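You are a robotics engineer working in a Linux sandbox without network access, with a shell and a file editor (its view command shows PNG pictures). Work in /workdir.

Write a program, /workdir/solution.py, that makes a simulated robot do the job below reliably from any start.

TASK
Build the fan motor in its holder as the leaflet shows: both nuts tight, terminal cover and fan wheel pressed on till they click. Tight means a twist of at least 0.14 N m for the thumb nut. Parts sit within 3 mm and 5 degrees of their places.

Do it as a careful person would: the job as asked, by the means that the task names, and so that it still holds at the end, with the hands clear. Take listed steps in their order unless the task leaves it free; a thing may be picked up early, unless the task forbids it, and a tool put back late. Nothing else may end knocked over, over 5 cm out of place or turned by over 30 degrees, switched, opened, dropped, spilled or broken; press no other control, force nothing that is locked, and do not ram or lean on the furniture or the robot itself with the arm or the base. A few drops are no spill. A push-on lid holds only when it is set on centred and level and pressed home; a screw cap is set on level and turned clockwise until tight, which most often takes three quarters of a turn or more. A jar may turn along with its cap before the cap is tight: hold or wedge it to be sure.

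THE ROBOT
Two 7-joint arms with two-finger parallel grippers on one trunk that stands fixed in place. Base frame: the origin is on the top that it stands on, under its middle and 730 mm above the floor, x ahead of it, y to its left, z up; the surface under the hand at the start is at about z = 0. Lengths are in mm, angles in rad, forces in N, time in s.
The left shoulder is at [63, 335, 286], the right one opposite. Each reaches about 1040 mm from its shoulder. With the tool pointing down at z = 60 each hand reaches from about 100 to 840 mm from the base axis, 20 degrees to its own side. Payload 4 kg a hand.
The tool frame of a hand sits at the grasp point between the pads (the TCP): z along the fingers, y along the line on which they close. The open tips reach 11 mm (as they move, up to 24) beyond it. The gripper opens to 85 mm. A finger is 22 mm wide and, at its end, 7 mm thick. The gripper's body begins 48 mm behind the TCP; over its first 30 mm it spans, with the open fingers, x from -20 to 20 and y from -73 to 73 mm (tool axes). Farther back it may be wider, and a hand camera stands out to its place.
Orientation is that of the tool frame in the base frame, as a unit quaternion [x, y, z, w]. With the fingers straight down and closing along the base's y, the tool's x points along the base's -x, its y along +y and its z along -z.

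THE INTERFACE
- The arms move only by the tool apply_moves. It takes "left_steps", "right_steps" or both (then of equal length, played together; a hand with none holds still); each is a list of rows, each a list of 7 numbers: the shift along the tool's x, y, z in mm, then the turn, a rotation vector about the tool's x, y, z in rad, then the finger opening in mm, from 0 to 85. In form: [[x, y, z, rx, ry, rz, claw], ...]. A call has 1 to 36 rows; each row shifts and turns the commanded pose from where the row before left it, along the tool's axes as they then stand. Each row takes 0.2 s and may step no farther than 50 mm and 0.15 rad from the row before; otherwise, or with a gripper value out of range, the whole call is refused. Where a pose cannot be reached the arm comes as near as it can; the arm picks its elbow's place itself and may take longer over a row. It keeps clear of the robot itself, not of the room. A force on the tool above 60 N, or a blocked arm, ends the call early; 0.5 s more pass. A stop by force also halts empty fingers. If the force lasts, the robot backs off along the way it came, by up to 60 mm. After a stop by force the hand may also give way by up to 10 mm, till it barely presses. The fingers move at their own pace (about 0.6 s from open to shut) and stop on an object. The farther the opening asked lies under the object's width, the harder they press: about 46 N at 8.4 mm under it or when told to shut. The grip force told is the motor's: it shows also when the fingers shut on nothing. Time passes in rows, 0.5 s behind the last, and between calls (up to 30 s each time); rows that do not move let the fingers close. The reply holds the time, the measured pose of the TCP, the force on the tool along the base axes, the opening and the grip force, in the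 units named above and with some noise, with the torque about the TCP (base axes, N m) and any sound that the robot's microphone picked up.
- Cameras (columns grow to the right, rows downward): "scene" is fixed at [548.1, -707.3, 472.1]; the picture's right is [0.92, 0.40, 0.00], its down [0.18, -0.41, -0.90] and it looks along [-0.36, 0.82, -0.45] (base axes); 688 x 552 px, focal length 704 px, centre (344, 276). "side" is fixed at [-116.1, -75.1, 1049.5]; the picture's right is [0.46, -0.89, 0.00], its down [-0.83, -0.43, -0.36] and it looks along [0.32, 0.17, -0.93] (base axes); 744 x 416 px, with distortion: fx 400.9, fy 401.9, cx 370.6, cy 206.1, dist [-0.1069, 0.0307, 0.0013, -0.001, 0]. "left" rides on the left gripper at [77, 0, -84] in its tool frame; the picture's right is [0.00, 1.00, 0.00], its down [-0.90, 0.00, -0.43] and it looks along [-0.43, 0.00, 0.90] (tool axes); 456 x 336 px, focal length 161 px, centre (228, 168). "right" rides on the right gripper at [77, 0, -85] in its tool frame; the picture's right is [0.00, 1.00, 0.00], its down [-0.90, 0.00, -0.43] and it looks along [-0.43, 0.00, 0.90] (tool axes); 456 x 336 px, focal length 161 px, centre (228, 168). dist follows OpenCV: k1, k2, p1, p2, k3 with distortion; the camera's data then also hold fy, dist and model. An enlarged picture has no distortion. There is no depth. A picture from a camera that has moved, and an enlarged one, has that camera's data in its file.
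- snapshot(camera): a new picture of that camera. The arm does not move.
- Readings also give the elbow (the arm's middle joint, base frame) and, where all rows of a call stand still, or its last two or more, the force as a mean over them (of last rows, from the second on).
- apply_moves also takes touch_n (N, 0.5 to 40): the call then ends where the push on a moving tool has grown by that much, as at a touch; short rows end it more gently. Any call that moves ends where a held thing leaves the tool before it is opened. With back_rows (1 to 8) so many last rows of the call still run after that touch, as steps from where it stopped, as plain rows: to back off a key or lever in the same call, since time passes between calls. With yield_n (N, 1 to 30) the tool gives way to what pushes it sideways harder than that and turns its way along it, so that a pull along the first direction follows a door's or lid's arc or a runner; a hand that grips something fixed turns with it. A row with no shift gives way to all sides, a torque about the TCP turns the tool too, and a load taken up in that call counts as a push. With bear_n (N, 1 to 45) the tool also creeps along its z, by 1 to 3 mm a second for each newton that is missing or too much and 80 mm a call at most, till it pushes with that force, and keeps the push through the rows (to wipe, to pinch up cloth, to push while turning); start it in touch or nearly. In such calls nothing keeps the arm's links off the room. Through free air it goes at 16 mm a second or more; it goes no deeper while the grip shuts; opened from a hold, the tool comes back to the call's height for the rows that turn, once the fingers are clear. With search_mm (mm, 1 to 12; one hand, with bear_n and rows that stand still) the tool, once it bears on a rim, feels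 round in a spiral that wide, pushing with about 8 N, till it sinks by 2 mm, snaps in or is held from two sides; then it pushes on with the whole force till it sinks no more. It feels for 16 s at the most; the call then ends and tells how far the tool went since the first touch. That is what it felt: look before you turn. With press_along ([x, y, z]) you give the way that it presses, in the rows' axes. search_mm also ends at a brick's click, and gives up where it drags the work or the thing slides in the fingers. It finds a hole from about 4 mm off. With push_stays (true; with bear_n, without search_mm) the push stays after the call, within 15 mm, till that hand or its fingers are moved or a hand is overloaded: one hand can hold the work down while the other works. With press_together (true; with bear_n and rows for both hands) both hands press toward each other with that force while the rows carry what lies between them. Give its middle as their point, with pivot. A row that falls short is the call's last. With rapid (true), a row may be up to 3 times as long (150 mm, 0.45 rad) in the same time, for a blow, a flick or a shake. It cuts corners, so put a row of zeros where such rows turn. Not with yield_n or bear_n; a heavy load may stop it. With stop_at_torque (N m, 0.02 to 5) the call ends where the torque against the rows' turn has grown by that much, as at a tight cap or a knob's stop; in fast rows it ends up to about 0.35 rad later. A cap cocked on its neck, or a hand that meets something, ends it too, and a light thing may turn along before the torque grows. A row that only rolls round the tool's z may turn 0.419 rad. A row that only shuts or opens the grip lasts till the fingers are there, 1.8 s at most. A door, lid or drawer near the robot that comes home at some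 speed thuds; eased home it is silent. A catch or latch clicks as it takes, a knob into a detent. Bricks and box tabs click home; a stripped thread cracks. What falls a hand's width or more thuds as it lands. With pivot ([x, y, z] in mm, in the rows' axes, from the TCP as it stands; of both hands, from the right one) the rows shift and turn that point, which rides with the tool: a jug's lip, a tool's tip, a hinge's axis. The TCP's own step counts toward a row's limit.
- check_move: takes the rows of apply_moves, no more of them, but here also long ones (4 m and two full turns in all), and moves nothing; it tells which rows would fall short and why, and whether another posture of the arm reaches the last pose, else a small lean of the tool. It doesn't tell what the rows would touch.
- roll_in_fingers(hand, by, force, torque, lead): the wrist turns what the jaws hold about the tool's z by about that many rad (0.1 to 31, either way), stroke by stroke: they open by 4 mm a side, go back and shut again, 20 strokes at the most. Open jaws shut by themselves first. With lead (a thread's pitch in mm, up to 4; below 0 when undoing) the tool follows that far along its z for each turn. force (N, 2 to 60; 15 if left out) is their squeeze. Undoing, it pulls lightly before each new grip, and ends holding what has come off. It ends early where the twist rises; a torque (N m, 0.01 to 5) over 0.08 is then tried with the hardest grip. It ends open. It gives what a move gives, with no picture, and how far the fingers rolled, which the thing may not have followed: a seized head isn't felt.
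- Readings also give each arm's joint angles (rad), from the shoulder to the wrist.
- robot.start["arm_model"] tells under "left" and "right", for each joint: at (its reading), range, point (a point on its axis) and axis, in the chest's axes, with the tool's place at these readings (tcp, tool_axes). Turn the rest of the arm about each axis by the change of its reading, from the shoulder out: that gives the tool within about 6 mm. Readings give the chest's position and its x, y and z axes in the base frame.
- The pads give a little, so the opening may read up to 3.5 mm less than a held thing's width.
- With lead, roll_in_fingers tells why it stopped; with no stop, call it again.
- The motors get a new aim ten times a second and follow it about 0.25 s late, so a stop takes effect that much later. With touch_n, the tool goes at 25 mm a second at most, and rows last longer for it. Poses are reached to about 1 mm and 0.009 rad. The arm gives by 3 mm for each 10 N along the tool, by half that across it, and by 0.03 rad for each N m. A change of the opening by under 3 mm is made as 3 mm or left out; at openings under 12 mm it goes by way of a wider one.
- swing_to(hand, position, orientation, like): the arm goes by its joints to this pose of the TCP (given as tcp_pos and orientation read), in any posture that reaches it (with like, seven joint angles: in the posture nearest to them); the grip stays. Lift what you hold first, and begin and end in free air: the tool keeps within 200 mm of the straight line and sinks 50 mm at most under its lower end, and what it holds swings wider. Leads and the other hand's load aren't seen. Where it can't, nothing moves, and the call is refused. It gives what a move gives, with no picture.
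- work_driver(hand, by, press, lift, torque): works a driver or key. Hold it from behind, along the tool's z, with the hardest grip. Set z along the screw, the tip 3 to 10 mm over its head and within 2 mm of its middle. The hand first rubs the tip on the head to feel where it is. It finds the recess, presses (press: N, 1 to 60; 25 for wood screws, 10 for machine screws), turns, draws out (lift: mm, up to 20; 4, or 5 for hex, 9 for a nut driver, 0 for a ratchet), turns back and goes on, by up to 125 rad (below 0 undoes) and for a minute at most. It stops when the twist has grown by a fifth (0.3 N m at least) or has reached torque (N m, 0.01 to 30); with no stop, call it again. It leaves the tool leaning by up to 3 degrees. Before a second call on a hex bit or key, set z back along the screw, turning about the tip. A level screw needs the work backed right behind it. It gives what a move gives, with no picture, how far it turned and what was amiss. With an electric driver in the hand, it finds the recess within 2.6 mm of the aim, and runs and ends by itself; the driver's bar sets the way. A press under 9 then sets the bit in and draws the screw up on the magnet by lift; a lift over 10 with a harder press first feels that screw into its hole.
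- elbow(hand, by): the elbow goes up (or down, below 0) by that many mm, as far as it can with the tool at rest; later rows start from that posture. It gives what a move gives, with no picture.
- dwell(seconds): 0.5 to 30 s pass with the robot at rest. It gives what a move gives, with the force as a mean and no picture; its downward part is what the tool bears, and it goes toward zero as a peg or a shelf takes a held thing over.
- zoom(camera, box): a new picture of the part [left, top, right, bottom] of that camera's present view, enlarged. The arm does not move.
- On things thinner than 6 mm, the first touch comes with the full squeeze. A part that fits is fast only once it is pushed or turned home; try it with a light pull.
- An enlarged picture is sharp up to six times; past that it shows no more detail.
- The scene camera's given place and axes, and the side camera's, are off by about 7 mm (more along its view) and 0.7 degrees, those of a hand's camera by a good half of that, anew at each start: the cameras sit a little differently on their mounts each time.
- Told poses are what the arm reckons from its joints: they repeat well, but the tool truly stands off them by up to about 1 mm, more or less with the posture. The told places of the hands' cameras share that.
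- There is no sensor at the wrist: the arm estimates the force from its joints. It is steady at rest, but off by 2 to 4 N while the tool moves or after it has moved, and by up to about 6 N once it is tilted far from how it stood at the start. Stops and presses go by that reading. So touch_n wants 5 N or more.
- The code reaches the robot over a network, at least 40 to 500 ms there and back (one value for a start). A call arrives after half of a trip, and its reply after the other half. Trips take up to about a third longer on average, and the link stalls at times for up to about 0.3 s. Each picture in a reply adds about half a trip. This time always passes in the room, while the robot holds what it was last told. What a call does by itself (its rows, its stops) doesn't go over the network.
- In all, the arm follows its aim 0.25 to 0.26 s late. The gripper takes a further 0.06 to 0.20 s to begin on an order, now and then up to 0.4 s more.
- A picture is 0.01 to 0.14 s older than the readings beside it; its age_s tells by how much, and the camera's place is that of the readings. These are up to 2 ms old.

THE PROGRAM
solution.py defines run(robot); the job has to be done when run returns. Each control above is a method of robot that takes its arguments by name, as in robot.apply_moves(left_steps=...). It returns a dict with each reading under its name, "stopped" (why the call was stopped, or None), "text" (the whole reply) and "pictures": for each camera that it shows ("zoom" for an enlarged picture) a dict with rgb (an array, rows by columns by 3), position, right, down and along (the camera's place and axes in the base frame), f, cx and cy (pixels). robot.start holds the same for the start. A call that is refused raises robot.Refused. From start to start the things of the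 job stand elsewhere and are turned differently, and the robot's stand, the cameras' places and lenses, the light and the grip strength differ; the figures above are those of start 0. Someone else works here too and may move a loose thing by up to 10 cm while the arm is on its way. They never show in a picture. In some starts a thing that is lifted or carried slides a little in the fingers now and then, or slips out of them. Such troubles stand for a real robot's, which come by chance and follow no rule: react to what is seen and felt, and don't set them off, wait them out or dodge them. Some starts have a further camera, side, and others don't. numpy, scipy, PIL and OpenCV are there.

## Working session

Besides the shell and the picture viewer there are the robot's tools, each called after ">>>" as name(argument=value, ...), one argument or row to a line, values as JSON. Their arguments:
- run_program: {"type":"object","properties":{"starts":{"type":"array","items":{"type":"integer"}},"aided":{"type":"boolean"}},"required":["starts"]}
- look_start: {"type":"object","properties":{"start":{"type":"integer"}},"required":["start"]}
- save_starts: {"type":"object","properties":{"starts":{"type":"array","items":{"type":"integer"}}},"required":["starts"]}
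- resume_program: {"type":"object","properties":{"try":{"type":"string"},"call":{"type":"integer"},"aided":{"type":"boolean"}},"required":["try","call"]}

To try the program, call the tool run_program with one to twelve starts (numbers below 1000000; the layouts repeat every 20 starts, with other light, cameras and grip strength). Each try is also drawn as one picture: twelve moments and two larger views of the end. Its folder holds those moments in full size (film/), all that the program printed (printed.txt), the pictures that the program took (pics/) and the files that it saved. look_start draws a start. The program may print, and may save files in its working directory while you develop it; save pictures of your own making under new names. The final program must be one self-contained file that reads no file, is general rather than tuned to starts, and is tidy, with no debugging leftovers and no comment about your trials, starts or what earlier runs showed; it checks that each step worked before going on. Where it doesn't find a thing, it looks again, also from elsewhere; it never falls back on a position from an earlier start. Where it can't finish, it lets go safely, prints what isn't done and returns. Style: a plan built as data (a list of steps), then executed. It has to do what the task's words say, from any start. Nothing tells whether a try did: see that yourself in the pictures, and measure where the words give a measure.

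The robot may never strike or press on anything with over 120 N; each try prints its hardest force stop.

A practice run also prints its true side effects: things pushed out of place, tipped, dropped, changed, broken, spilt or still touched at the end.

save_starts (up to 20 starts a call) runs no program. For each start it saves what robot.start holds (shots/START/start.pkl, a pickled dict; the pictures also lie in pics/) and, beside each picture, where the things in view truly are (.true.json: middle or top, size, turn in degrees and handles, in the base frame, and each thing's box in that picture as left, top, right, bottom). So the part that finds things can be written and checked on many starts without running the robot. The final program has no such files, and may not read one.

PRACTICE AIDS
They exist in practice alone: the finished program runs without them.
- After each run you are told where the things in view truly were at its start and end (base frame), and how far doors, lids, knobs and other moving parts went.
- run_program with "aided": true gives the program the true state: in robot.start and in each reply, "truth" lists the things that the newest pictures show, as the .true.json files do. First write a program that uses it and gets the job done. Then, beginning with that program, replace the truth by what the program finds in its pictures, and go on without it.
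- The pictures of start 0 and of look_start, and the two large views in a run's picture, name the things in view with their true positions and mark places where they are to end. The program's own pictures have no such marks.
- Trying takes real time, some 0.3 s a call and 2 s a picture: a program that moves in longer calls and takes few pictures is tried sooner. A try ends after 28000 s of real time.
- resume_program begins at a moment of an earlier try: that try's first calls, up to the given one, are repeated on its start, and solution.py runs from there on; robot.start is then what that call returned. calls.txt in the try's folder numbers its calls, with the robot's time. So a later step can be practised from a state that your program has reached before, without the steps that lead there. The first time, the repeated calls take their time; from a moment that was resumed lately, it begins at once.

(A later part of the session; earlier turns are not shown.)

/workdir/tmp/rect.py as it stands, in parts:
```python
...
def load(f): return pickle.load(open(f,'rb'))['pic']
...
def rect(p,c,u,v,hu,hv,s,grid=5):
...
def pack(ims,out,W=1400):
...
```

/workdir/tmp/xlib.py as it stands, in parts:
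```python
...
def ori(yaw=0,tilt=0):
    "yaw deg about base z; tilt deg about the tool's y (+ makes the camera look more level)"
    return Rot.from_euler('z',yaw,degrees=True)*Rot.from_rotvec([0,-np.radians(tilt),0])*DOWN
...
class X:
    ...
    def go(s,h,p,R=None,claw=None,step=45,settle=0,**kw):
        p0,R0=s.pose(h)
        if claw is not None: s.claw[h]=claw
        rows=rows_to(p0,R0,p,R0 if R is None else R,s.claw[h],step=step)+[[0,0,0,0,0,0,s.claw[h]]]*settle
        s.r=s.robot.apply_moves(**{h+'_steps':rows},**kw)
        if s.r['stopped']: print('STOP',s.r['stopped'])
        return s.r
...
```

>>> run_program(
  starts=[0],
)

```text
start 0: the program ran to its end; ended at 7 s after 21 calls; force stops 0; side effects: none; picture: runs/006_start0/film.png
truly, at the start (base frame, mm): rubber bush middle [235.0, 150.0, 6.0], turned 7.0 degrees; blue spacer middle [234.0, -96.0, 10.0], turned 74.0 degrees; rubber bush middle [234.0, 312.0, 6.0], turned 102.0 degrees; blue spacer middle [108.0, -1.0, 10.0], turned -92.0 degrees; grey bearing bridge middle [141.0, 420.0, 7.0], turned 37.0 degrees; stator middle [420.0, 255.0, 15.0], turned -15.0 degrees; rotor middle [404.0, 385.0, 38.0], turned -131.0 degrees; orange thrust collar middle [239.0, -195.0, 4.0], turned -152.0 degrees; gold bearing strap middle [107.0, -129.0, 6.0], turned 110.0 degrees; thumb nut middle [321.0, 276.0, 10.0], turned -123.0 degrees; thumb nut middle [425.0, -11.0, 10.0], turned 85.0 degrees; terminal cover middle [198.0, -199.0, 7.0], turned 158.0 degrees; fan wheel middle [458.0, -138.0, 24.0], turned 59.0 degrees; fan bracket middle [354.0, 110.0, 49.0], turned -90.0 degrees; roller carton middle [639.0, 460.0, 28.0], turned -97.0 degrees; leaflet middle [623.0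, 176.0, 133.0], turned -85.0 degrees
truly, at the end (base frame, mm): rubber bush middle [235.0, 150.0, 6.0], turned 7.0 degrees; blue spacer middle [234.0, -96.0, 10.0], turned 74.0 degrees; rubber bush middle [234.0, 312.0, 6.0], turned 102.0 degrees; grey bearing bridge middle [141.0, 420.0, 7.0], turned 37.0 degrees; stator middle [420.0, 255.0, 15.0], turned -15.0 degrees; rotor middle [404.0, 385.0, 38.0], turned -131.0 degrees; orange thrust collar middle [239.0, -195.0, 4.0], turned -152.0 degrees; gold bearing strap middle [107.0, -129.0, 6.0], turned 110.0 degrees; thumb nut middle [321.0, 276.0, 10.0], turned -123.0 degrees; thumb nut middle [425.0, -11.0, 10.0], turned 85.0 degrees; terminal cover middle [198.0, -199.0, 7.0], turned 158.0 degrees; fan wheel middle [458.0, -138.0, 24.0], turned 59.0 degrees; blue microswitch middle [418.0, -325.0, 6.0], turned -82.0 degrees; yellow latch lever middle [355.0, -328.0, 7.0], turned -96.0 degrees; grey microswitch middle [278.0, -325.0, 6.0], turned -82.0 degrees; leaflet middle [628.0, -530.0, 133.0], turned -90.0 degrees
ned by [0.367, 0.367, 0.0] rad about the base axes) ['right hand would fall short']
right [141, 420, 25] | right hand would fall short: row 2, 3 (row 2: the arm would meet the other arm; short by 176.0 mm and 0.593 rad; no clear posture reaches the last pose from here; it does with the tool turned by [0.367, 0.367, 0.0] rad about the base axes) ['right hand would fall short']
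right [107, -129, 25] | right hand would fall short: row 3 (row 3: joint 4 at its end (1 is at the shoulder); short by 73.0 mm and 0.0 rad; no clear posture reaches the last pose from here; it does with the tool turned by [-0.192, -0.192, 0.0] rad about the base axes) ['right hand would fall short']
right [153, 337, 70] | right hand would fall short: row 2, 3 (row 2: the arm would meet the other arm; short by 103.0 mm and 0.401 rad; no clear posture reaches the last pose from here; it does with the tool turned by [0.367, 0.367, 0.0] rad about the base axes) ['right hand would fall short']
right [115, 261, 70] | right hand would fall short: row 2, 3 (row 2: the arm would meet the other arm; short by 36.0 mm and 0.157 rad; no clear posture reaches the last pose from here) ['right hand would fall short']
right [14, -212, 25] | right hand would fall short: row 3 (row 3: joint 4 at its end (1 is at the shoulder); short by 156.0 mm and 0.0 rad; no clear posture reaches the last pose from here; it does with the tool turned by [0.0, -0.524, 0.0] rad about the base axes) ['right hand would fall short']
left [14, -212, 25] | every row is in reach ['every row is in reach']
left [46, -241, 25] | left hand would fall short: row 2, 3 (row 2: the arm would meet the other arm; short by 58.0 mm and 0.227 rad; no clear posture reaches the last pose from here) ['left hand would fall short']
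left [46, -241, 25] | left hand would fall short: row 4, 5 (row 4: the arm would meet the other arm; short by 63.0 mm and 0.384 rad; no clear posture reaches the last pose from here; it does with the tool turned by [-0.367, -0.367, 0.0] rad about the base axes) ['left hand would fall short']
left [37, -229, 25] | left hand would fall short: row 2, 3 (row 2: the arm would meet the other arm; short by 50.0 mm and 0.192 rad; no clear posture reaches the last pose from here; it does with the tool turned by [-0.367, -0.367, 0.0] rad about the base axes) ['left hand would fall short']
left [54, -110, 25] | every row is in reach ['every row is in reach']
left [71, -148, 25] | every row is in reach ['every row is in reach']
```

View /workdir/tmp/m.png

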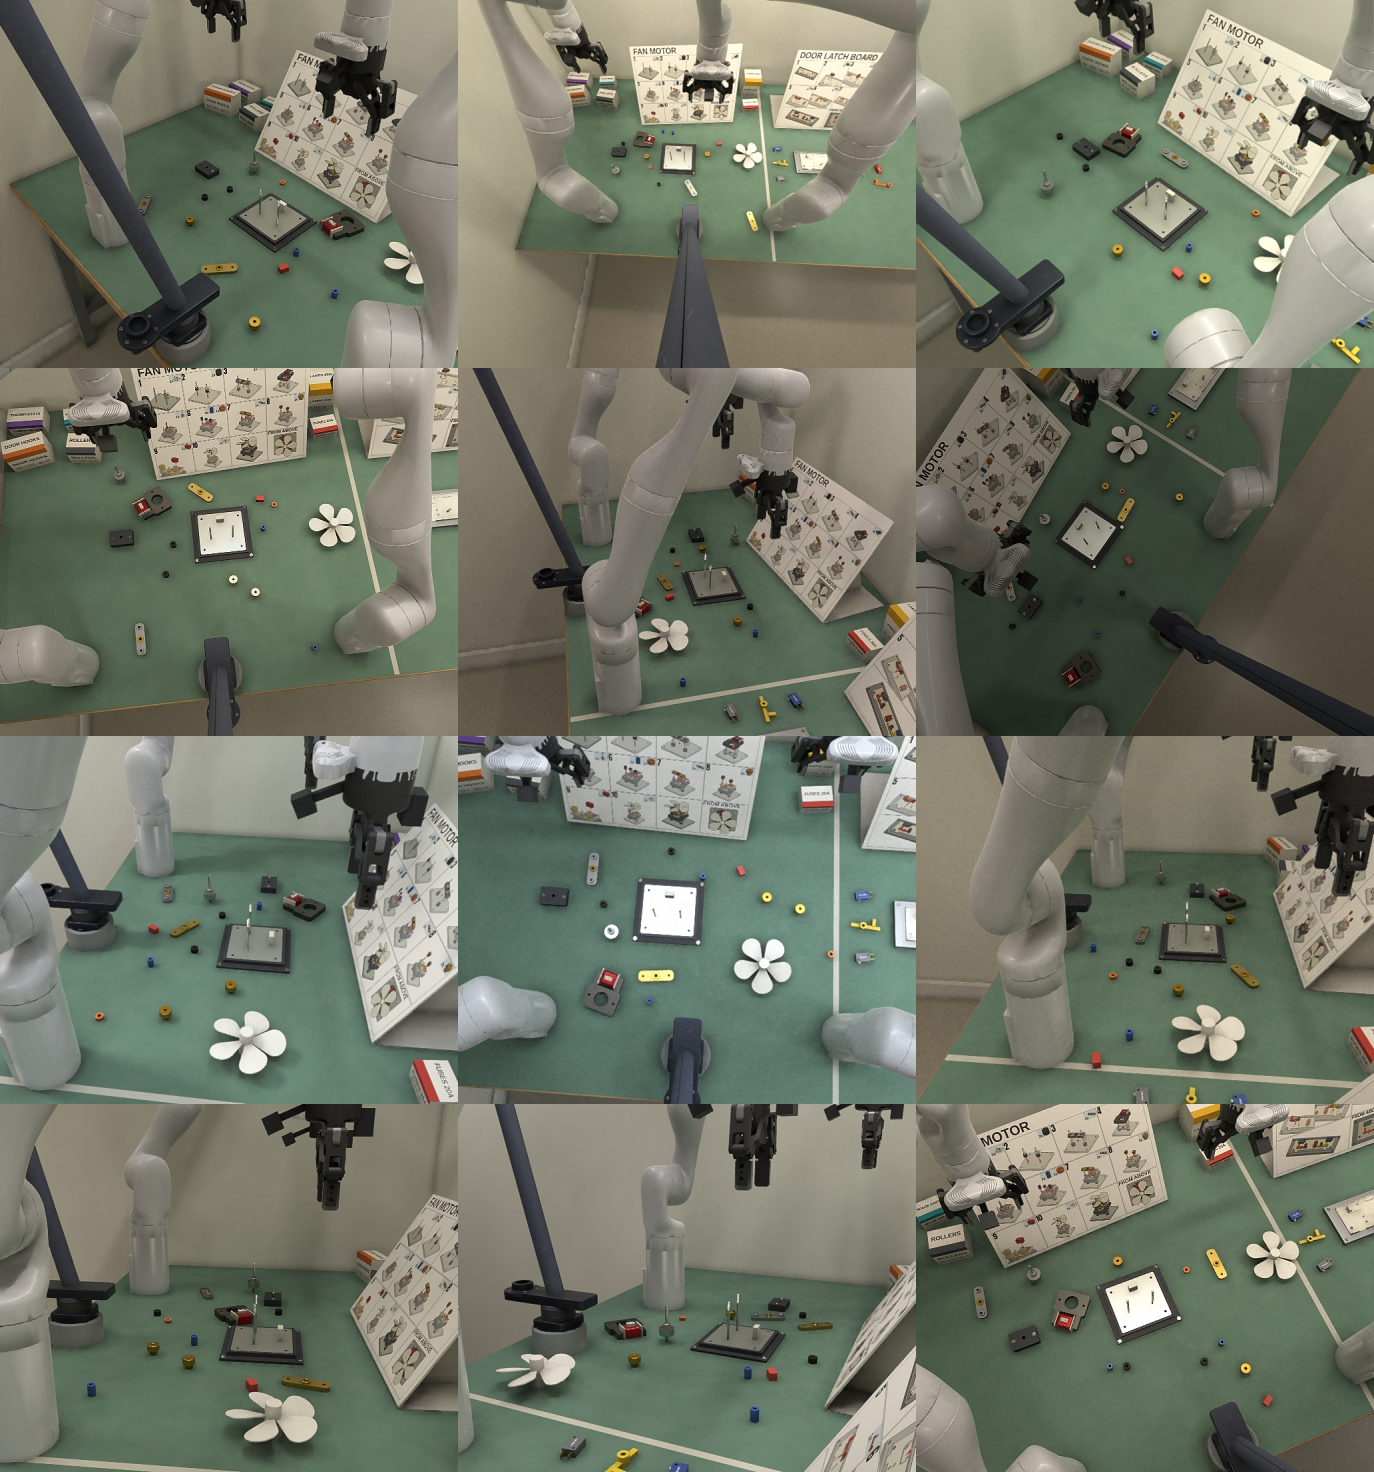

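```bash
cd /workdir; cut -c1-260 runs/006_start0/printed.txt | head -9; python3 - <<'E'
import pickle,numpy as np
for s in (0,1,5,13):
    d=pickle.load(open(f'shots/{s}/start.pkl','rb'))
    for h in ('left','right'):
        m=d['arm_model'][h]; print(s,h,np.round(m['at'],2),m['point'][:2],m['axis'][:2],d[h+'_elbow'])
E
```

```text
right [300, 0, 25] | every row is in reach ['every row is in reach']
right [108, -1, 25] | every row is in reach ['every row is in reach']
right [108, -1, 25] | every row is in reach ['every row is in reach']
right [108, -1, 25] | right hand would fall short: row 3 (row 3: the arm would meet the robot's body; short by 26.0 mm and 0.0 rad; no clear posture reaches the last pose from here; it does with the tool turned by [0.0, 0.262, 0.0] rad about the base axes) ['r
right [64, 61, 25] | every row is in reach ['every row is in reach']
right [64, 61, 25] | every row is in reach ['every row is in reach']
right [55, 219, 25] | right hand would fall short: row 2, 3 (row 2: the arm would meet the other arm; short by 39.0 mm and 0.157 rad; no clear posture reaches the last pose from here; it does with the tool turned by [0.524, 0.0, 0.0] rad about the base axes) [
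right [55, 219, 25] | right hand would fall short: row 2, 3 (row 2: the arm would meet the other arm; short by 69.0 mm and 0.157 rad; no clear posture reaches the last pose from here; it does with the tool turned by [0.367, 0.367, 0.0] rad about the base axes)
right [141, 420, 25] | right hand would fall short: row 2, 3 (row 2: the arm would meet the other arm; short by 176.0 mm and 0.593 rad; no clear posture reaches the last pose from here; it does with the tool turned by [0.367, 0.367, 0.0] rad about the base axe
0 left [ 0.56  0.29  1.07  1.8  -0.27  1.21 -2.56] [[60.0, 330.0, -128.3], [62.9, 334.6, 0.0]] [[0.0, 0.0, -1.0], [0.532, 0.8467, 0.0]] [170.0, 270.9, 688.2]
0 right [ 0.82  0.41  0.    1.49 -0.    1.24  2.33] [[60.0, -330.0, -128.3], [63.9, -333.7, 0.0]] [[0.0, 0.0, 1.0], [-0.7312, 0.6822, 0.0]] [178.2, -212.1, 671.9]
1 left [-0.5   0.41  0.26  1.46 -0.11  1.29 -2.38] [[60.0, 330.0, -128.3], [57.4, 334.7, 0.0]] [[0.0, 0.0, -1.0], [-0.4752, 0.8799, 0.0]] [206.1, 415.1, 671.1]
1 right [ 0.91  0.53  0.01  1.41 -0.    1.2   2.24] [[60.0, -330.0, -128.3], [64.2, -333.3, 0.0]] [[0.0, 0.0, 1.0], [-0.7905, 0.6124, 0.0]] [194.0, -166.0, 650.1]
5 left [ 0.55  0.73 -0.15  0.74  0.1   1.69  2.49] [[60.0, 330.0, -128.3], [62.8, 334.6, 0.0]] [[0.0, 0.0, -1.0], [0.5239, 0.8518, 0.0]] [300.0, 189.0, 600.9]
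5 right [ 0.51  0.4   1.11  1.69 -0.37  1.28 -2.46] [[60.0, -330.0, -128.3], [62.6, -334.7, 0.0]] [[0.0, 0.0, 1.0], [-0.4858, 0.874, 0.0]] [211.8, -255.9, 671.0]
13 left [ 0.42  0.22 -0.32  1.54  0.07  1.4   2.4 ] [[60.0, 330.0, -128.3], [62.2, 334.9, 0.0]] [[0.0, 0.0, -1.0], [0.4107, 0.9118, 0.0]] [144.1, 297.9, 697.0]
13 right [-0.85  0.73 -1.59  1.7   0.73  1.49  2.33] [[60.0, -330.0, -128.3], [55.9, -333.5, 0.0]] [[0.0, 0.0, 1.0], [0.7535, 0.6574, 0.0]] [232.0, -545.1, 604.0]
```

```bash
cd /workdir; python3 - <<'E'
import pickle,numpy as np
for s in range(20):
    d=pickle.load(open(f'shots/{s}/start.pkl','rb'))
    from scipy.spatial.transform import Rotation as Rot
    o=[]
    for h in ('left','right'):
        p=d['pictures'][h]; R=Rot.from_quat(d[h+'_orientation']).as_matrix()
        o.append((np.round(R.T@(p['position']-d[h+'_tcp_pos']),1),np.round(R.T@p['along'],3),'dist' in p,int(p['rgb'].mean())))
    if s<8 or o[0][2] or o[1][2]: print(s,o)
E
cat tmp/xlib.py > solution.py; cat >> solution.py <<'E'
def run(robot):
    x=X(robot); h='right'
    x.go('left',[380,500,300])
    x.go(h,[354,83,130],ori(-90),claw=20)
    def rep(tag,r): print(tag,r['time'],r[h+'_tcp_pos'],r[h+'_orientation'],r[h+'_wrist_force'])
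    rep('arrive',x.r)
    for i in range(5): rep('dwell',robot.dwell(seconds=0.5))
    for i in range(5): rep('x+.2',robot.apply_moves(right_steps=[[0.2,0,0,0,0,0,20]]+[[0]*6+[20]]*3))
    for i in range(5): rep('x-.2',robot.apply_moves(right_steps=[[-0.2,0,0,0,0,0,20]]+[[0]*6+[20]]*3))
    for i in range(4): rep('y+.3',robot.apply_moves(right_steps=[[0,0.3,0,0,0,0,20]]+[[0]*6+[20]]*3))
    for i in range(6): rep('z+2',robot.apply_moves(right_steps=[[0,0,1,0,0,0,20]]*2))
    for i in range(2): rep('dwell',robot.dwell(seconds=1))
    for i in range(3): rep('z-10',robot.apply_moves(right_steps=[[0,0,-5,0,0,0,20]]*2))
    r=robot.apply_moves(right_steps=[[0,0,5,0,0,0,20]]*5,touch_n=5);rep('touch',r); print(r['stopped'])
    r=robot.apply_moves(right_steps=[[0,0,-40,0,0,0,20]]*2);rep('up',r)
    r=robot.swing_to(hand=h,position=[200,-150,200],orientation=list(ori(-200,10).as_quat()));rep('swing',r); print(r['text'])
    for i in range(2): rep('dwell',robot.dwell(seconds=1))
    r=robot.swing_to(hand=h,position=[354,83,200],orientation=list(ori(-90).as_quat()),like=[0.95,0.6,0,1.3,0,1.2,0.6]);rep('swing',r); print(r[h+'_joint angles'])
    for i in range(2): rep('dwell',robot.dwell(seconds=1))
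    r=robot.swing_to(hand=h,position=[354,83,200],orientation=list(ori(-270).as_quat()),like=[0.95,0.6,0,1.3,0,1.2,-2.5]);rep('swing',r); print(r[h+'_joint angles'])
    r=robot.swing_to(hand=h,position=[354,83,200],orientation=list(ori(-270).as_quat()),like=[0.5,0.6,-1,1.3,0.5,1.2,-2.5]);rep('swing',r); print(r[h+'_joint angles'])
    try:
        r=robot.swing_to(hand=h,position=[60,300,200],orientation=list(ori(-270).as_quat()));rep('swing',r)
    except robot.Refused as e: print('refused',e)
E
```

```text
0 [(array([ 76.2,   0.1, -85.1]), array([-0.43 , -0.   ,  0.903]), False, 90), (array([ 77.7,   1.3, -83.8]), array([-0.43 , -0.   ,  0.903]), False, 88)]
1 [(array([ 76.8,   0.8, -85.1]), array([-0.43 ,  0.   ,  0.903]), False, 98), (array([ 78.2,   0.3, -83.6]), array([-0.431, -0.001,  0.902]), False, 106)]
2 [(array([ 76.4,   0. , -84.6]), array([-0.431, -0.001,  0.902]), False, 94), (array([ 77.7,   0.8, -83.7]), array([-0.431, -0.002,  0.902]), False, 97)]
3 [(array([ 76.3,  -0.1, -84.9]), array([-0.43 , -0.002,  0.903]), False, 83), (array([ 76.4,   0.8, -84.1]), array([-0.43 , -0.002,  0.903]), False, 86)]
4 [(array([ 76.7,   0.2, -84.9]), array([-0.43 , -0.   ,  0.903]), False, 89), (array([ 77.3,   0.9, -83.8]), array([-0.43 , -0.   ,  0.903]), False, 88)]
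5 [(array([ 76.9,  -0.6, -84.7]), array([-0.431, -0.   ,  0.902]), False, 128), (array([ 75.9,  -0.6, -83.8]), array([-0.431, -0.   ,  0.903]), False, 118)]
6 [(array([ 76.2,   0.1, -84.8]), array([-0.431,  0.001,  0.902]), False, 110), (array([ 76.6,   1.1, -83.4]), array([-0.43 ,  0.   ,  0.903]), False, 97)]
7 [(array([ 77.3,   0.2, -85. ]), array([-0.43 , -0.   ,  0.903]), False, 122), (array([ 76.4,  -1. , -84.1]), array([-0.429,  0.001,  0.903]), False, 110)]
```

>>> run_program(
  starts=[0],
)

```text
start 0: the program ran to its end; ended at 73 s after 43 calls; force stops 0; side effects: none; picture: runs/007_start0/film.png
truly, at the start (base frame, mm): rubber bush middle [235.0, 150.0, 6.0], turned 7.0 degrees; blue spacer middle [234.0, -96.0, 10.0], turned 74.0 degrees; rubber bush middle [234.0, 312.0, 6.0], turned 102.0 degrees; blue spacer middle [108.0, -1.0, 10.0], turned -92.0 degrees; grey bearing bridge middle [141.0, 420.0, 7.0], turned 37.0 degrees; stator middle [420.0, 255.0, 15.0], turned -15.0 degrees; rotor middle [404.0, 385.0, 38.0], turned -131.0 degrees; orange thrust collar middle [239.0, -195.0, 4.0], turned -152.0 degrees; gold bearing strap middle [107.0, -129.0, 6.0], turned 110.0 degrees; thumb nut middle [321.0, 276.0, 10.0], turned -123.0 degrees; thumb nut middle [425.0, -11.0, 10.0], turned 85.0 degrees; terminal cover middle [198.0, -199.0, 7.0], turned 158.0 degrees; fan wheel middle [458.0, -138.0, 24.0], turned 59.0 degrees; fan bracket middle [354.0, 110.0, 49.0], turned -90.0 degrees; roller carton middle [639.0, 460.0, 28.0], turned -97.0 degrees; leaflet middle [623.0, 176.0, 133.0], turned -85.0 degrees
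truly, at the end (base frame, mm): rubber bush middle [235.0, 150.0, 6.0], turned 7.0 degrees; blue spacer middle [234.0, -96.0, 10.0], turned 74.0 degrees; rubber bush middle [234.0, 312.0, 6.0], turned 102.0 degrees; blue spacer middle [108.0, -1.0, 10.0], turned -92.0 degrees; grey bearing bridge middle [141.0, 420.0, 7.0], turned 37.0 degrees; stator middle [420.0, 255.0, 15.0], turned -15.0 degrees; rotor middle [404.0, 385.0, 38.0], turned -131.0 degrees; orange thrust collar middle [239.0, -195.0, 4.0], turned -152.0 degrees; gold bearing strap middle [107.0, -129.0, 6.0], turned 110.0 degrees; thumb nut middle [321.0, 276.0, 10.0], turned -123.0 degrees; thumb nut middle [425.0, -11.0, 10.0], turned 85.0 degrees; terminal cover middle [198.0, -199.0, 7.0], turned 158.0 degrees; fan wheel middle [458.0, -138.0, 24.0], turned 59.0 degrees; fan bracket middle [354.0, 110.0, 49.0], turned -90.0 degrees; leaflet middle [623.0, 176.0, 133.0], turned -85.0 degrees; roller carton middle [639.0, 460.0, 28.0], turned -97.0 degrees
8 [355.2, 82.3, 125.6] [0.708, 0.706, 0.001, -0.001] [-0.1, -0.8, 0.3]
z+2 31.7 [355.6, 82.8, 124.2] [0.708, 0.706, 0.001, -0.001] [0.7, 0.2, 1.2]
z+2 32.7 [355.6, 82.7, 121.5] [0.708, 0.706, 0.001, -0.001] [0.2, -0.8, -0.1]
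z+2 33.7 [355.0, 82.7, 119.5] [0.708, 0.706, 0.001, 0.0] [-1.2, -1.2, -0.4]
z+2 34.7 [355.3, 82.8, 118.5] [0.708, 0.706, 0.001, 0.0] [-0.4, -1.6, 0.9]
dwell 36.2 [355.3, 82.9, 118.5] [0.708, 0.706, 0.001, 0.0] [-0.4, -1.7, 0.9]
dwell 37.8 [355.3, 82.8, 118.5] [0.708, 0.706, 0.001, 0.0] [-0.6, -1.9, 0.9]
z-10 38.8 [355.0, 82.7, 128.2] [0.708, 0.706, 0.001, 0.0] [-0.4, -1.1, -0.3]
z-10 39.8 [355.5, 82.7, 137.5] [0.708, 0.706, 0.001, 0.0] [-0.5, -1.0, -1.6]
z-10 40.8 [355.6, 82.7, 147.8] [0.708, 0.706, 0.001, 0.0] [0.2, -1.6, 1.1]
touch 42.3 [355.0, 82.8, 122.1] [0.708, 0.706, 0.001, -0.001] [-1.5, -1.4, -0.5]
None
up 43.3 [355.1, 82.3, 202.9] [0.708, 0.706, 0.002, -0.001] [0.0, -1.3, -0.4]
swing 49.1 [200.3, -149.5, 199.6] [0.981, -0.173, -0.088, -0.015] [-0.1, -0.9, -0.4]
time: 49.1
left_tcp_pos: [380.5, 499.7, 299.9]
left_orientation: [-0.001, 1.0, 0.0, 0.0]
left_wrist_force: [2.4, -1.5, 0.6]
left_ft_torque: [0.29, 0.26, -0.05]
left_gripper_width: 85.3
left_grip_force: 0.0
left_joint angles: [0.412, 0.225, 1.115, 1.747, -0.209, 1.3, -2.393]
left_elbow: [154.1, 298.0, 694.9]
right_tcp_pos: [200.3, -149.5, 199.6]
right_orientation: [0.981, -0.173, -0.088, -0.015]
right_wrist_force: [-0.1, -0.9, -0.4]
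right_ft_torque: [0.14, -0.04, -0.05]
right_gripper_width: 19.6
right_grip_force: 0.2
right_joint angles: [0.724, 0.023, 0.031, 2.246, -0.188, 0.97, -0.929]
right_elbow: [70.9, -327.2, 706.0]
chest position: [0.1, 0.0, 285.8]
chest axes: [[1.0, 0.0, 0.0], [0.0, 1.0, 0.0], [0.0, 0.0, 1.0]]
dwell 50.7 [200.3, -149.4, 199.6] [0.981, -0.173, -0.088, -0.015] [-0.1, -0.8, -0.4]
dwell 52.2 [200.3, -149.4, 199.6] [0.981, -0.173, -0.088, -0.015] [0.0, -0.9, -0.2]
swing 57.5 [354.3, 82.8, 199.7] [0.707, 0.707, -0.001, -0.001] [1.2, -1.4, -0.9]
[0.923, 0.56, -0.038, 1.45, 0.021, 1.134, 0.604]
dwell 59.0 [354.2, 82.7, 199.9] [0.708, 0.706, -0.001, -0.001] [1.3, -1.5, -0.7]
dwell 60.6 [354.2, 82.7, 199.9] [0.708, 0.706, -0.001, -0.001] [1.3, -1.7, -0.9]
swing 70.2 [354.0, 82.5, 200.0] [0.708, -0.706, 0.001, -0.002] [0.1, -1.5, -0.1]
[1.023, 0.553, 0.117, 1.461, -0.066, 1.129, -2.463]
swing 72.6 [353.9, 82.6, 199.8] [-0.706, 0.708, 0.0, 0.0] [1.5, -2.3, -1.9]
[0.623, 0.625, -0.555, 1.438, 0.342, 1.175, -2.801]
refused it found no way there; nothing moved
```

```bash
cd /workdir; head -40 runs/007_start0/printed.txt
```

```text
arrive 4.0 [353.9, 83.4, 129.6] [0.708, 0.706, 0.002, 0.0] [0.2, -1.4, 0.5]
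dwell 5.1 [353.9, 83.1, 129.9] [0.708, 0.707, 0.001, -0.001] [-0.2, -0.3, -0.3]
dwell 6.2 [353.9, 83.0, 129.8] [0.708, 0.707, 0.001, -0.001] [0.0, -0.1, -0.4]
dwell 7.3 [353.9, 83.0, 129.9] [0.708, 0.707, 0.001, -0.001] [0.2, -0.2, -0.6]
dwell 8.3 [353.9, 83.0, 129.8] [0.708, 0.707, 0.001, -0.001] [0.2, -0.2, -0.5]
dwell 9.4 [353.9, 83.1, 129.8] [0.708, 0.707, 0.001, -0.001] [0.1, 0.0, -0.4]
x+.2 10.8 [353.9, 83.0, 129.9] [0.708, 0.707, 0.001, -0.001] [0.2, -0.1, -0.4]
x+.2 12.2 [353.9, 83.1, 129.8] [0.708, 0.707, 0.001, -0.001] [0.0, -0.2, -0.5]
x+.2 13.6 [353.9, 83.1, 129.9] [0.708, 0.707, 0.001, -0.001] [0.0, -0.1, -0.5]
x+.2 14.9 [353.3, 83.7, 129.9] [0.708, 0.707, 0.001, -0.001] [0.4, -1.0, 0.0]
x+.2 16.3 [353.3, 83.7, 130.0] [0.708, 0.707, 0.001, -0.001] [0.3, -1.1, -0.2]
x-.2 17.7 [353.3, 83.7, 130.0] [0.708, 0.707, 0.001, -0.001] [0.5, -1.1, 0.0]
x-.2 19.1 [353.3, 83.7, 130.0] [0.708, 0.707, 0.001, -0.001] [0.4, -0.9, 0.2]
x-.2 20.5 [353.7, 83.1, 130.3] [0.708, 0.707, 0.001, -0.001] [0.7, -1.8, -1.5]
x-.2 21.9 [353.7, 83.1, 130.2] [0.708, 0.707, 0.001, -0.001] [0.7, -1.9, -1.2]
x-.2 23.3 [353.7, 83.1, 130.2] [0.708, 0.707, 0.001, -0.001] [0.5, -1.8, -1.2]
y+.3 24.6 [353.7, 83.1, 130.2] [0.708, 0.707, 0.001, -0.001] [0.6, -1.6, -1.2]
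y+.3 26.0 [354.7, 83.3, 129.8] [0.708, 0.707, 0.001, -0.001] [0.4, -1.5, -0.6]
y+.3 27.4 [354.7, 83.3, 129.9] [0.708, 0.707, 0.001, -0.001] [0.7, -1.6, -0.6]
y+.3 28.8 [354.7, 83.3, 129.9] [0.708, 0.707, 0.001, -0.001] [0.5, -1.9, -0.6]
z+2 29.8 [355.3, 82.4, 127.4] [0.708, 0.706, 0.001, -0.001] [0.9, -1.6, -0.1]
z+2 30.8 [355.2, 82.3, 125.6] [0.708, 0.706, 0.001, -0.001] [-0.1, -0.8, 0.3]
z+2 31.7 [355.6, 82.8, 124.2] [0.708, 0.706, 0.001, -0.001] [0.7, 0.2, 1.2]
z+2 32.7 [355.6, 82.7, 121.5] [0.708, 0.706, 0.001, -0.001] [0.2, -0.8, -0.1]
z+2 33.7 [355.0, 82.7, 119.5] [0.708, 0.706, 0.001, 0.0] [-1.2, -1.2, -0.4]
z+2 34.7 [355.3, 82.8, 118.5] [0.708, 0.706, 0.001, 0.0] [-0.4, -1.6, 0.9]
dwell 36.2 [355.3, 82.9, 118.5] [0.708, 0.706, 0.001, 0.0] [-0.4, -1.7, 0.9]
dwell 37.8 [355.3, 82.8, 118.5] [0.708, 0.706, 0.001, 0.0] [-0.6, -1.9, 0.9]
z-10 38.8 [355.0, 82.7, 128.2] [0.708, 0.706, 0.001, 0.0] [-0.4, -1.1, -0.3]
z-10 39.8 [355.5, 82.7, 137.5] [0.708, 0.706, 0.001, 0.0] [-0.5, -1.0, -1.6]
z-10 40.8 [355.6, 82.7, 147.8] [0.708, 0.706, 0.001, 0.0] [0.2, -1.6, 1.1]
touch 42.3 [355.0, 82.8, 122.1] [0.708, 0.706, 0.001, -0.001] [-1.5, -1.4, -0.5]
None
up 43.3 [355.1, 82.3, 202.9] [0.708, 0.706, 0.002, -0.001] [0.0, -1.3, -0.4]
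swing 49.1 [200.3, -149.5, 199.6] [0.981, -0.173, -0.088, -0.015] [-0.1, -0.9, -0.4]
time: 49.1
left_tcp_pos: [380.5, 499.7, 299.9]
left_orientation: [-0.001, 1.0, 0.0, 0.0]
left_wrist_force: [2.4, -1.5, 0.6]
left_ft_torque: [0.29, 0.26, -0.05]
```

```bash
cd /workdir; python3 - <<'E'
import pickle,numpy as np,glob
from scipy.spatial.transform import Rotation as Rot
for f in sorted(glob.glob('runs/00[45]_start0/*.pkl')):
    d=pickle.load(open(f,'rb'));h=d['hand']
    if h=='scene':continue
    p=d['pic'];r=d['r'];R=Rot.from_quat(r[h+'_orientation']).as_matrix()
    print(f[5:],h,np.round(R.T@(p['position']-r[h+'_tcp_pos']),1),np.round(R.T@p['along'],3),np.round(R.T@p['right'],3))
E
ls -la --time-style=full-iso runs/007_start0 runs/005_start0 | head -20;  ls -la --time-style=full-iso runs/005_start0/pics | tail -2; stat -c '%w %y' runs/007_start0 runs/005_start0
```

```text
004_start0/br_full.pkl right [ 77.4   1.1 -83.5] [-0.43  -0.001  0.903] [-0.002  1.    -0.   ]
004_start0/br_obl.pkl right [ 77.3   0.7 -83.7] [-0.429  0.001  0.903] [ 0.002  1.    -0.   ]
004_start0/br_tip.pkl right [ 77.3   0.7 -83.7] [-0.429  0.001  0.903] [ 0.002  1.    -0.   ]
004_start0/br_top.pkl right [ 77.4   1.1 -83.6] [-0.431 -0.     0.903] [-0.002  1.    -0.   ]
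004_start0/bridge_top.pkl left [ 77.3   0.2 -84.8] [-0.431 -0.001  0.902] [0.001 1.    0.001]
004_start0/bush_top.pkl right [ 77.4   0.7 -83.8] [-0.43   0.     0.903] [0.001 1.    0.001]
004_start0/collar_top.pkl right [ 77.3   1.  -83.6] [-0.43   0.     0.903] [ 0.001  1.    -0.   ]
004_start0/cover_top.pkl right [ 78.4   0.1 -83.9] [-0.43   0.     0.903] [ 0.  1. -0.]
004_start0/fan_top.pkl right [ 77.5   1.  -83.6] [-0.431 -0.     0.903] [-0.  1.  0.]
004_start0/nut_top.pkl right [ 77.4   1.  -83.3] [-0.43  -0.001  0.903] [-0.     1.     0.001]
004_start0/p9.pkl right [ 77.7   1.1 -84.8] [-0.429 -0.     0.903] [-0.001  1.    -0.   ]
004_start0/rotor_top.pkl left [ 76.2   0.4 -84.8] [-0.43   0.     0.903] [-0.  1. -0.]
004_start0/spacer_top.pkl right [ 77.7   1.1 -83.5] [-0.43  -0.002  0.903] [-0.001  1.     0.001]
004_start0/stator_top.pkl left [ 76.2   0.6 -84.8] [-0.43  -0.     0.903] [-0.  1.  0.]
004_start0/strap_top.pkl right [ 78.1   0.  -83.6] [-0.43  -0.002  0.903] [0.    1.    0.002]
005_start0/h_fing22.pkl right [ 77.8  -1.1 -83.8] [-0.43   0.     0.903] [0.002 1.    0.001]
005_start0/h_fing50.pkl right [ 77.9  -0.8 -83.6] [-0.43  -0.001  0.903] [0.001 1.    0.002]
005_start0/h_fing8.pkl right [ 77.8  -0.6 -83.8] [-0.431 -0.001  0.903] [0.    1.    0.001]
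005_start0/h_fing85.pkl right [ 77.6  -0.7 -83.9] [-0.43  -0.001  0.903] [0.    1.    0.002]
005_start0/l_br.pkl right [ 77.9   1.3 -84. ] [-0.431  0.001  0.903] [ 0.001  1.    -0.001]
005_start0/l_fan.pkl right [ 77.1   0.9 -83.2] [-0.431  0.001  0.902] [-0.001  1.    -0.002]
005_start0/l_nut.pkl right [ 77.5   1.5 -83.8] [-0.43   0.002  0.903] [ 0.001  1.    -0.001]
005_start0/l_rotor.pkl left [ 76.5   0.5 -85.3] [-0.43  -0.001  0.903] [0.001 1.    0.001]
005_start0/l_stator.pkl left [ 76.6   0.4 -85.3] [-0.43  -0.     0.903] [0. 1. 0.]
005_start0/l_tip.pkl right [ 77.8   1.3 -84. ] [-0.431  0.001  0.903] [ 0.001  1.    -0.001]
runs/005_start0:
total 22900
drwxr-xr-x 4 agent agent    4096 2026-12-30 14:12:35.476538099 +0000 .
drwxr-xr-x 8 agent agent    4096 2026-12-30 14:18:26.408550925 +0000 ..
-rw-r--r-- 1 agent agent     804 1970-01-01 00:00:00.000000000 +0000 calls.txt
drwxr-xr-x 2 agent agent    4096 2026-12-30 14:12:35.436538097 +0000 film
-rw-r--r-- 1 agent agent 1160325 1970-01-01 00:00:00.000000000 +0000 film.png
-rw-r--r-- 1 agent agent  462365 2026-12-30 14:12:24.156955075 +0000 h_fing22.pkl
-rw-r--r-- 1 agent agent  206471 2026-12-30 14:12:24.152537685 +0000 h_fing22.png
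-rw-r--r-- 1 agent agent  462356 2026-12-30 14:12:21.174490153 +0000 h_fing50.pkl
-rw-r--r-- 1 agent agent  206003 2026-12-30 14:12:21.172537576 +0000 h_fing50.png
-rw-r--r-- 1 agent agent  462358 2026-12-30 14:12:26.496537771 +0000 h_fing8.pkl
-rw-r--r-- 1 agent agent  203642 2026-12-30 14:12:26.492537770 +0000 h_fing8.png
-rw-r--r-- 1 agent agent  462359 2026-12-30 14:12:18.213540839 +0000 h_fing85.pkl
-rw-r--r-- 1 agent agent  198261 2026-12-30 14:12:18.200537467 +0000 h_fing85.png
-rw-r--r-- 1 agent agent  462213 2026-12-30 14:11:53.101586056 +0000 l_br.pkl
-rw-r--r-- 1 agent agent  237633 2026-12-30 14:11:53.096536550 +0000 l_br.png
-rw-r--r-- 1 agent agent  462344 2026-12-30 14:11:41.906363603 +0000 l_fan.pkl
-rw-r--r-- 1 agent agent  196147 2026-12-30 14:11:41.904536141 +0000 l_fan.png
-rw-r--r-- 1 agent agent  462346 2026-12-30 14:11:46.990299950 +0000 l_nut.pkl
-rw-r--r-- 1 agent agent    195 1970-01-01 00:00:00.000000000 +0000 052_zoom.json
-rw-r--r-- 1 agent agent 458624 1970-01-01 00:00:00.000000000 +0000 052_zoom.png
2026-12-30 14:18:26.408550925 +0000 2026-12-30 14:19:47.528553890 +0000
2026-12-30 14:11:31.296535753 +0000 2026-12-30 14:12:35.476538099 +0000
```

```bash
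cd /workdir
cd tmp; python3 - <<'E'
import pickle,numpy as np,cv2
from rect import *
P=lambda s,c='scene':pickle.load(open(f'../shots/{s}/start.pkl','rb'))['pictures'][c]
a=rect(P(6),[300,100,0],[0,-1,0],[1,0,0],800,600,0.55,100)
b=rect(P(0),[0,0,200],[1,0,0],[0,0,1],200,260,1.3,50)
c=rect(P(12),[0,0,350],[1,0,0],[0,0,1],250,400,0.85,50)
d=rect(P(5),[0,0,90],[0,-1,0],[1,0,0],150,150,1.5,50)
e=rect(P(4),[0,0,90],[0,-1,0],[1,0,0],150,150,1.5,50)
pack([a,b,c,d,e],'m.png',1450)
E
```

```text
(no output)
```

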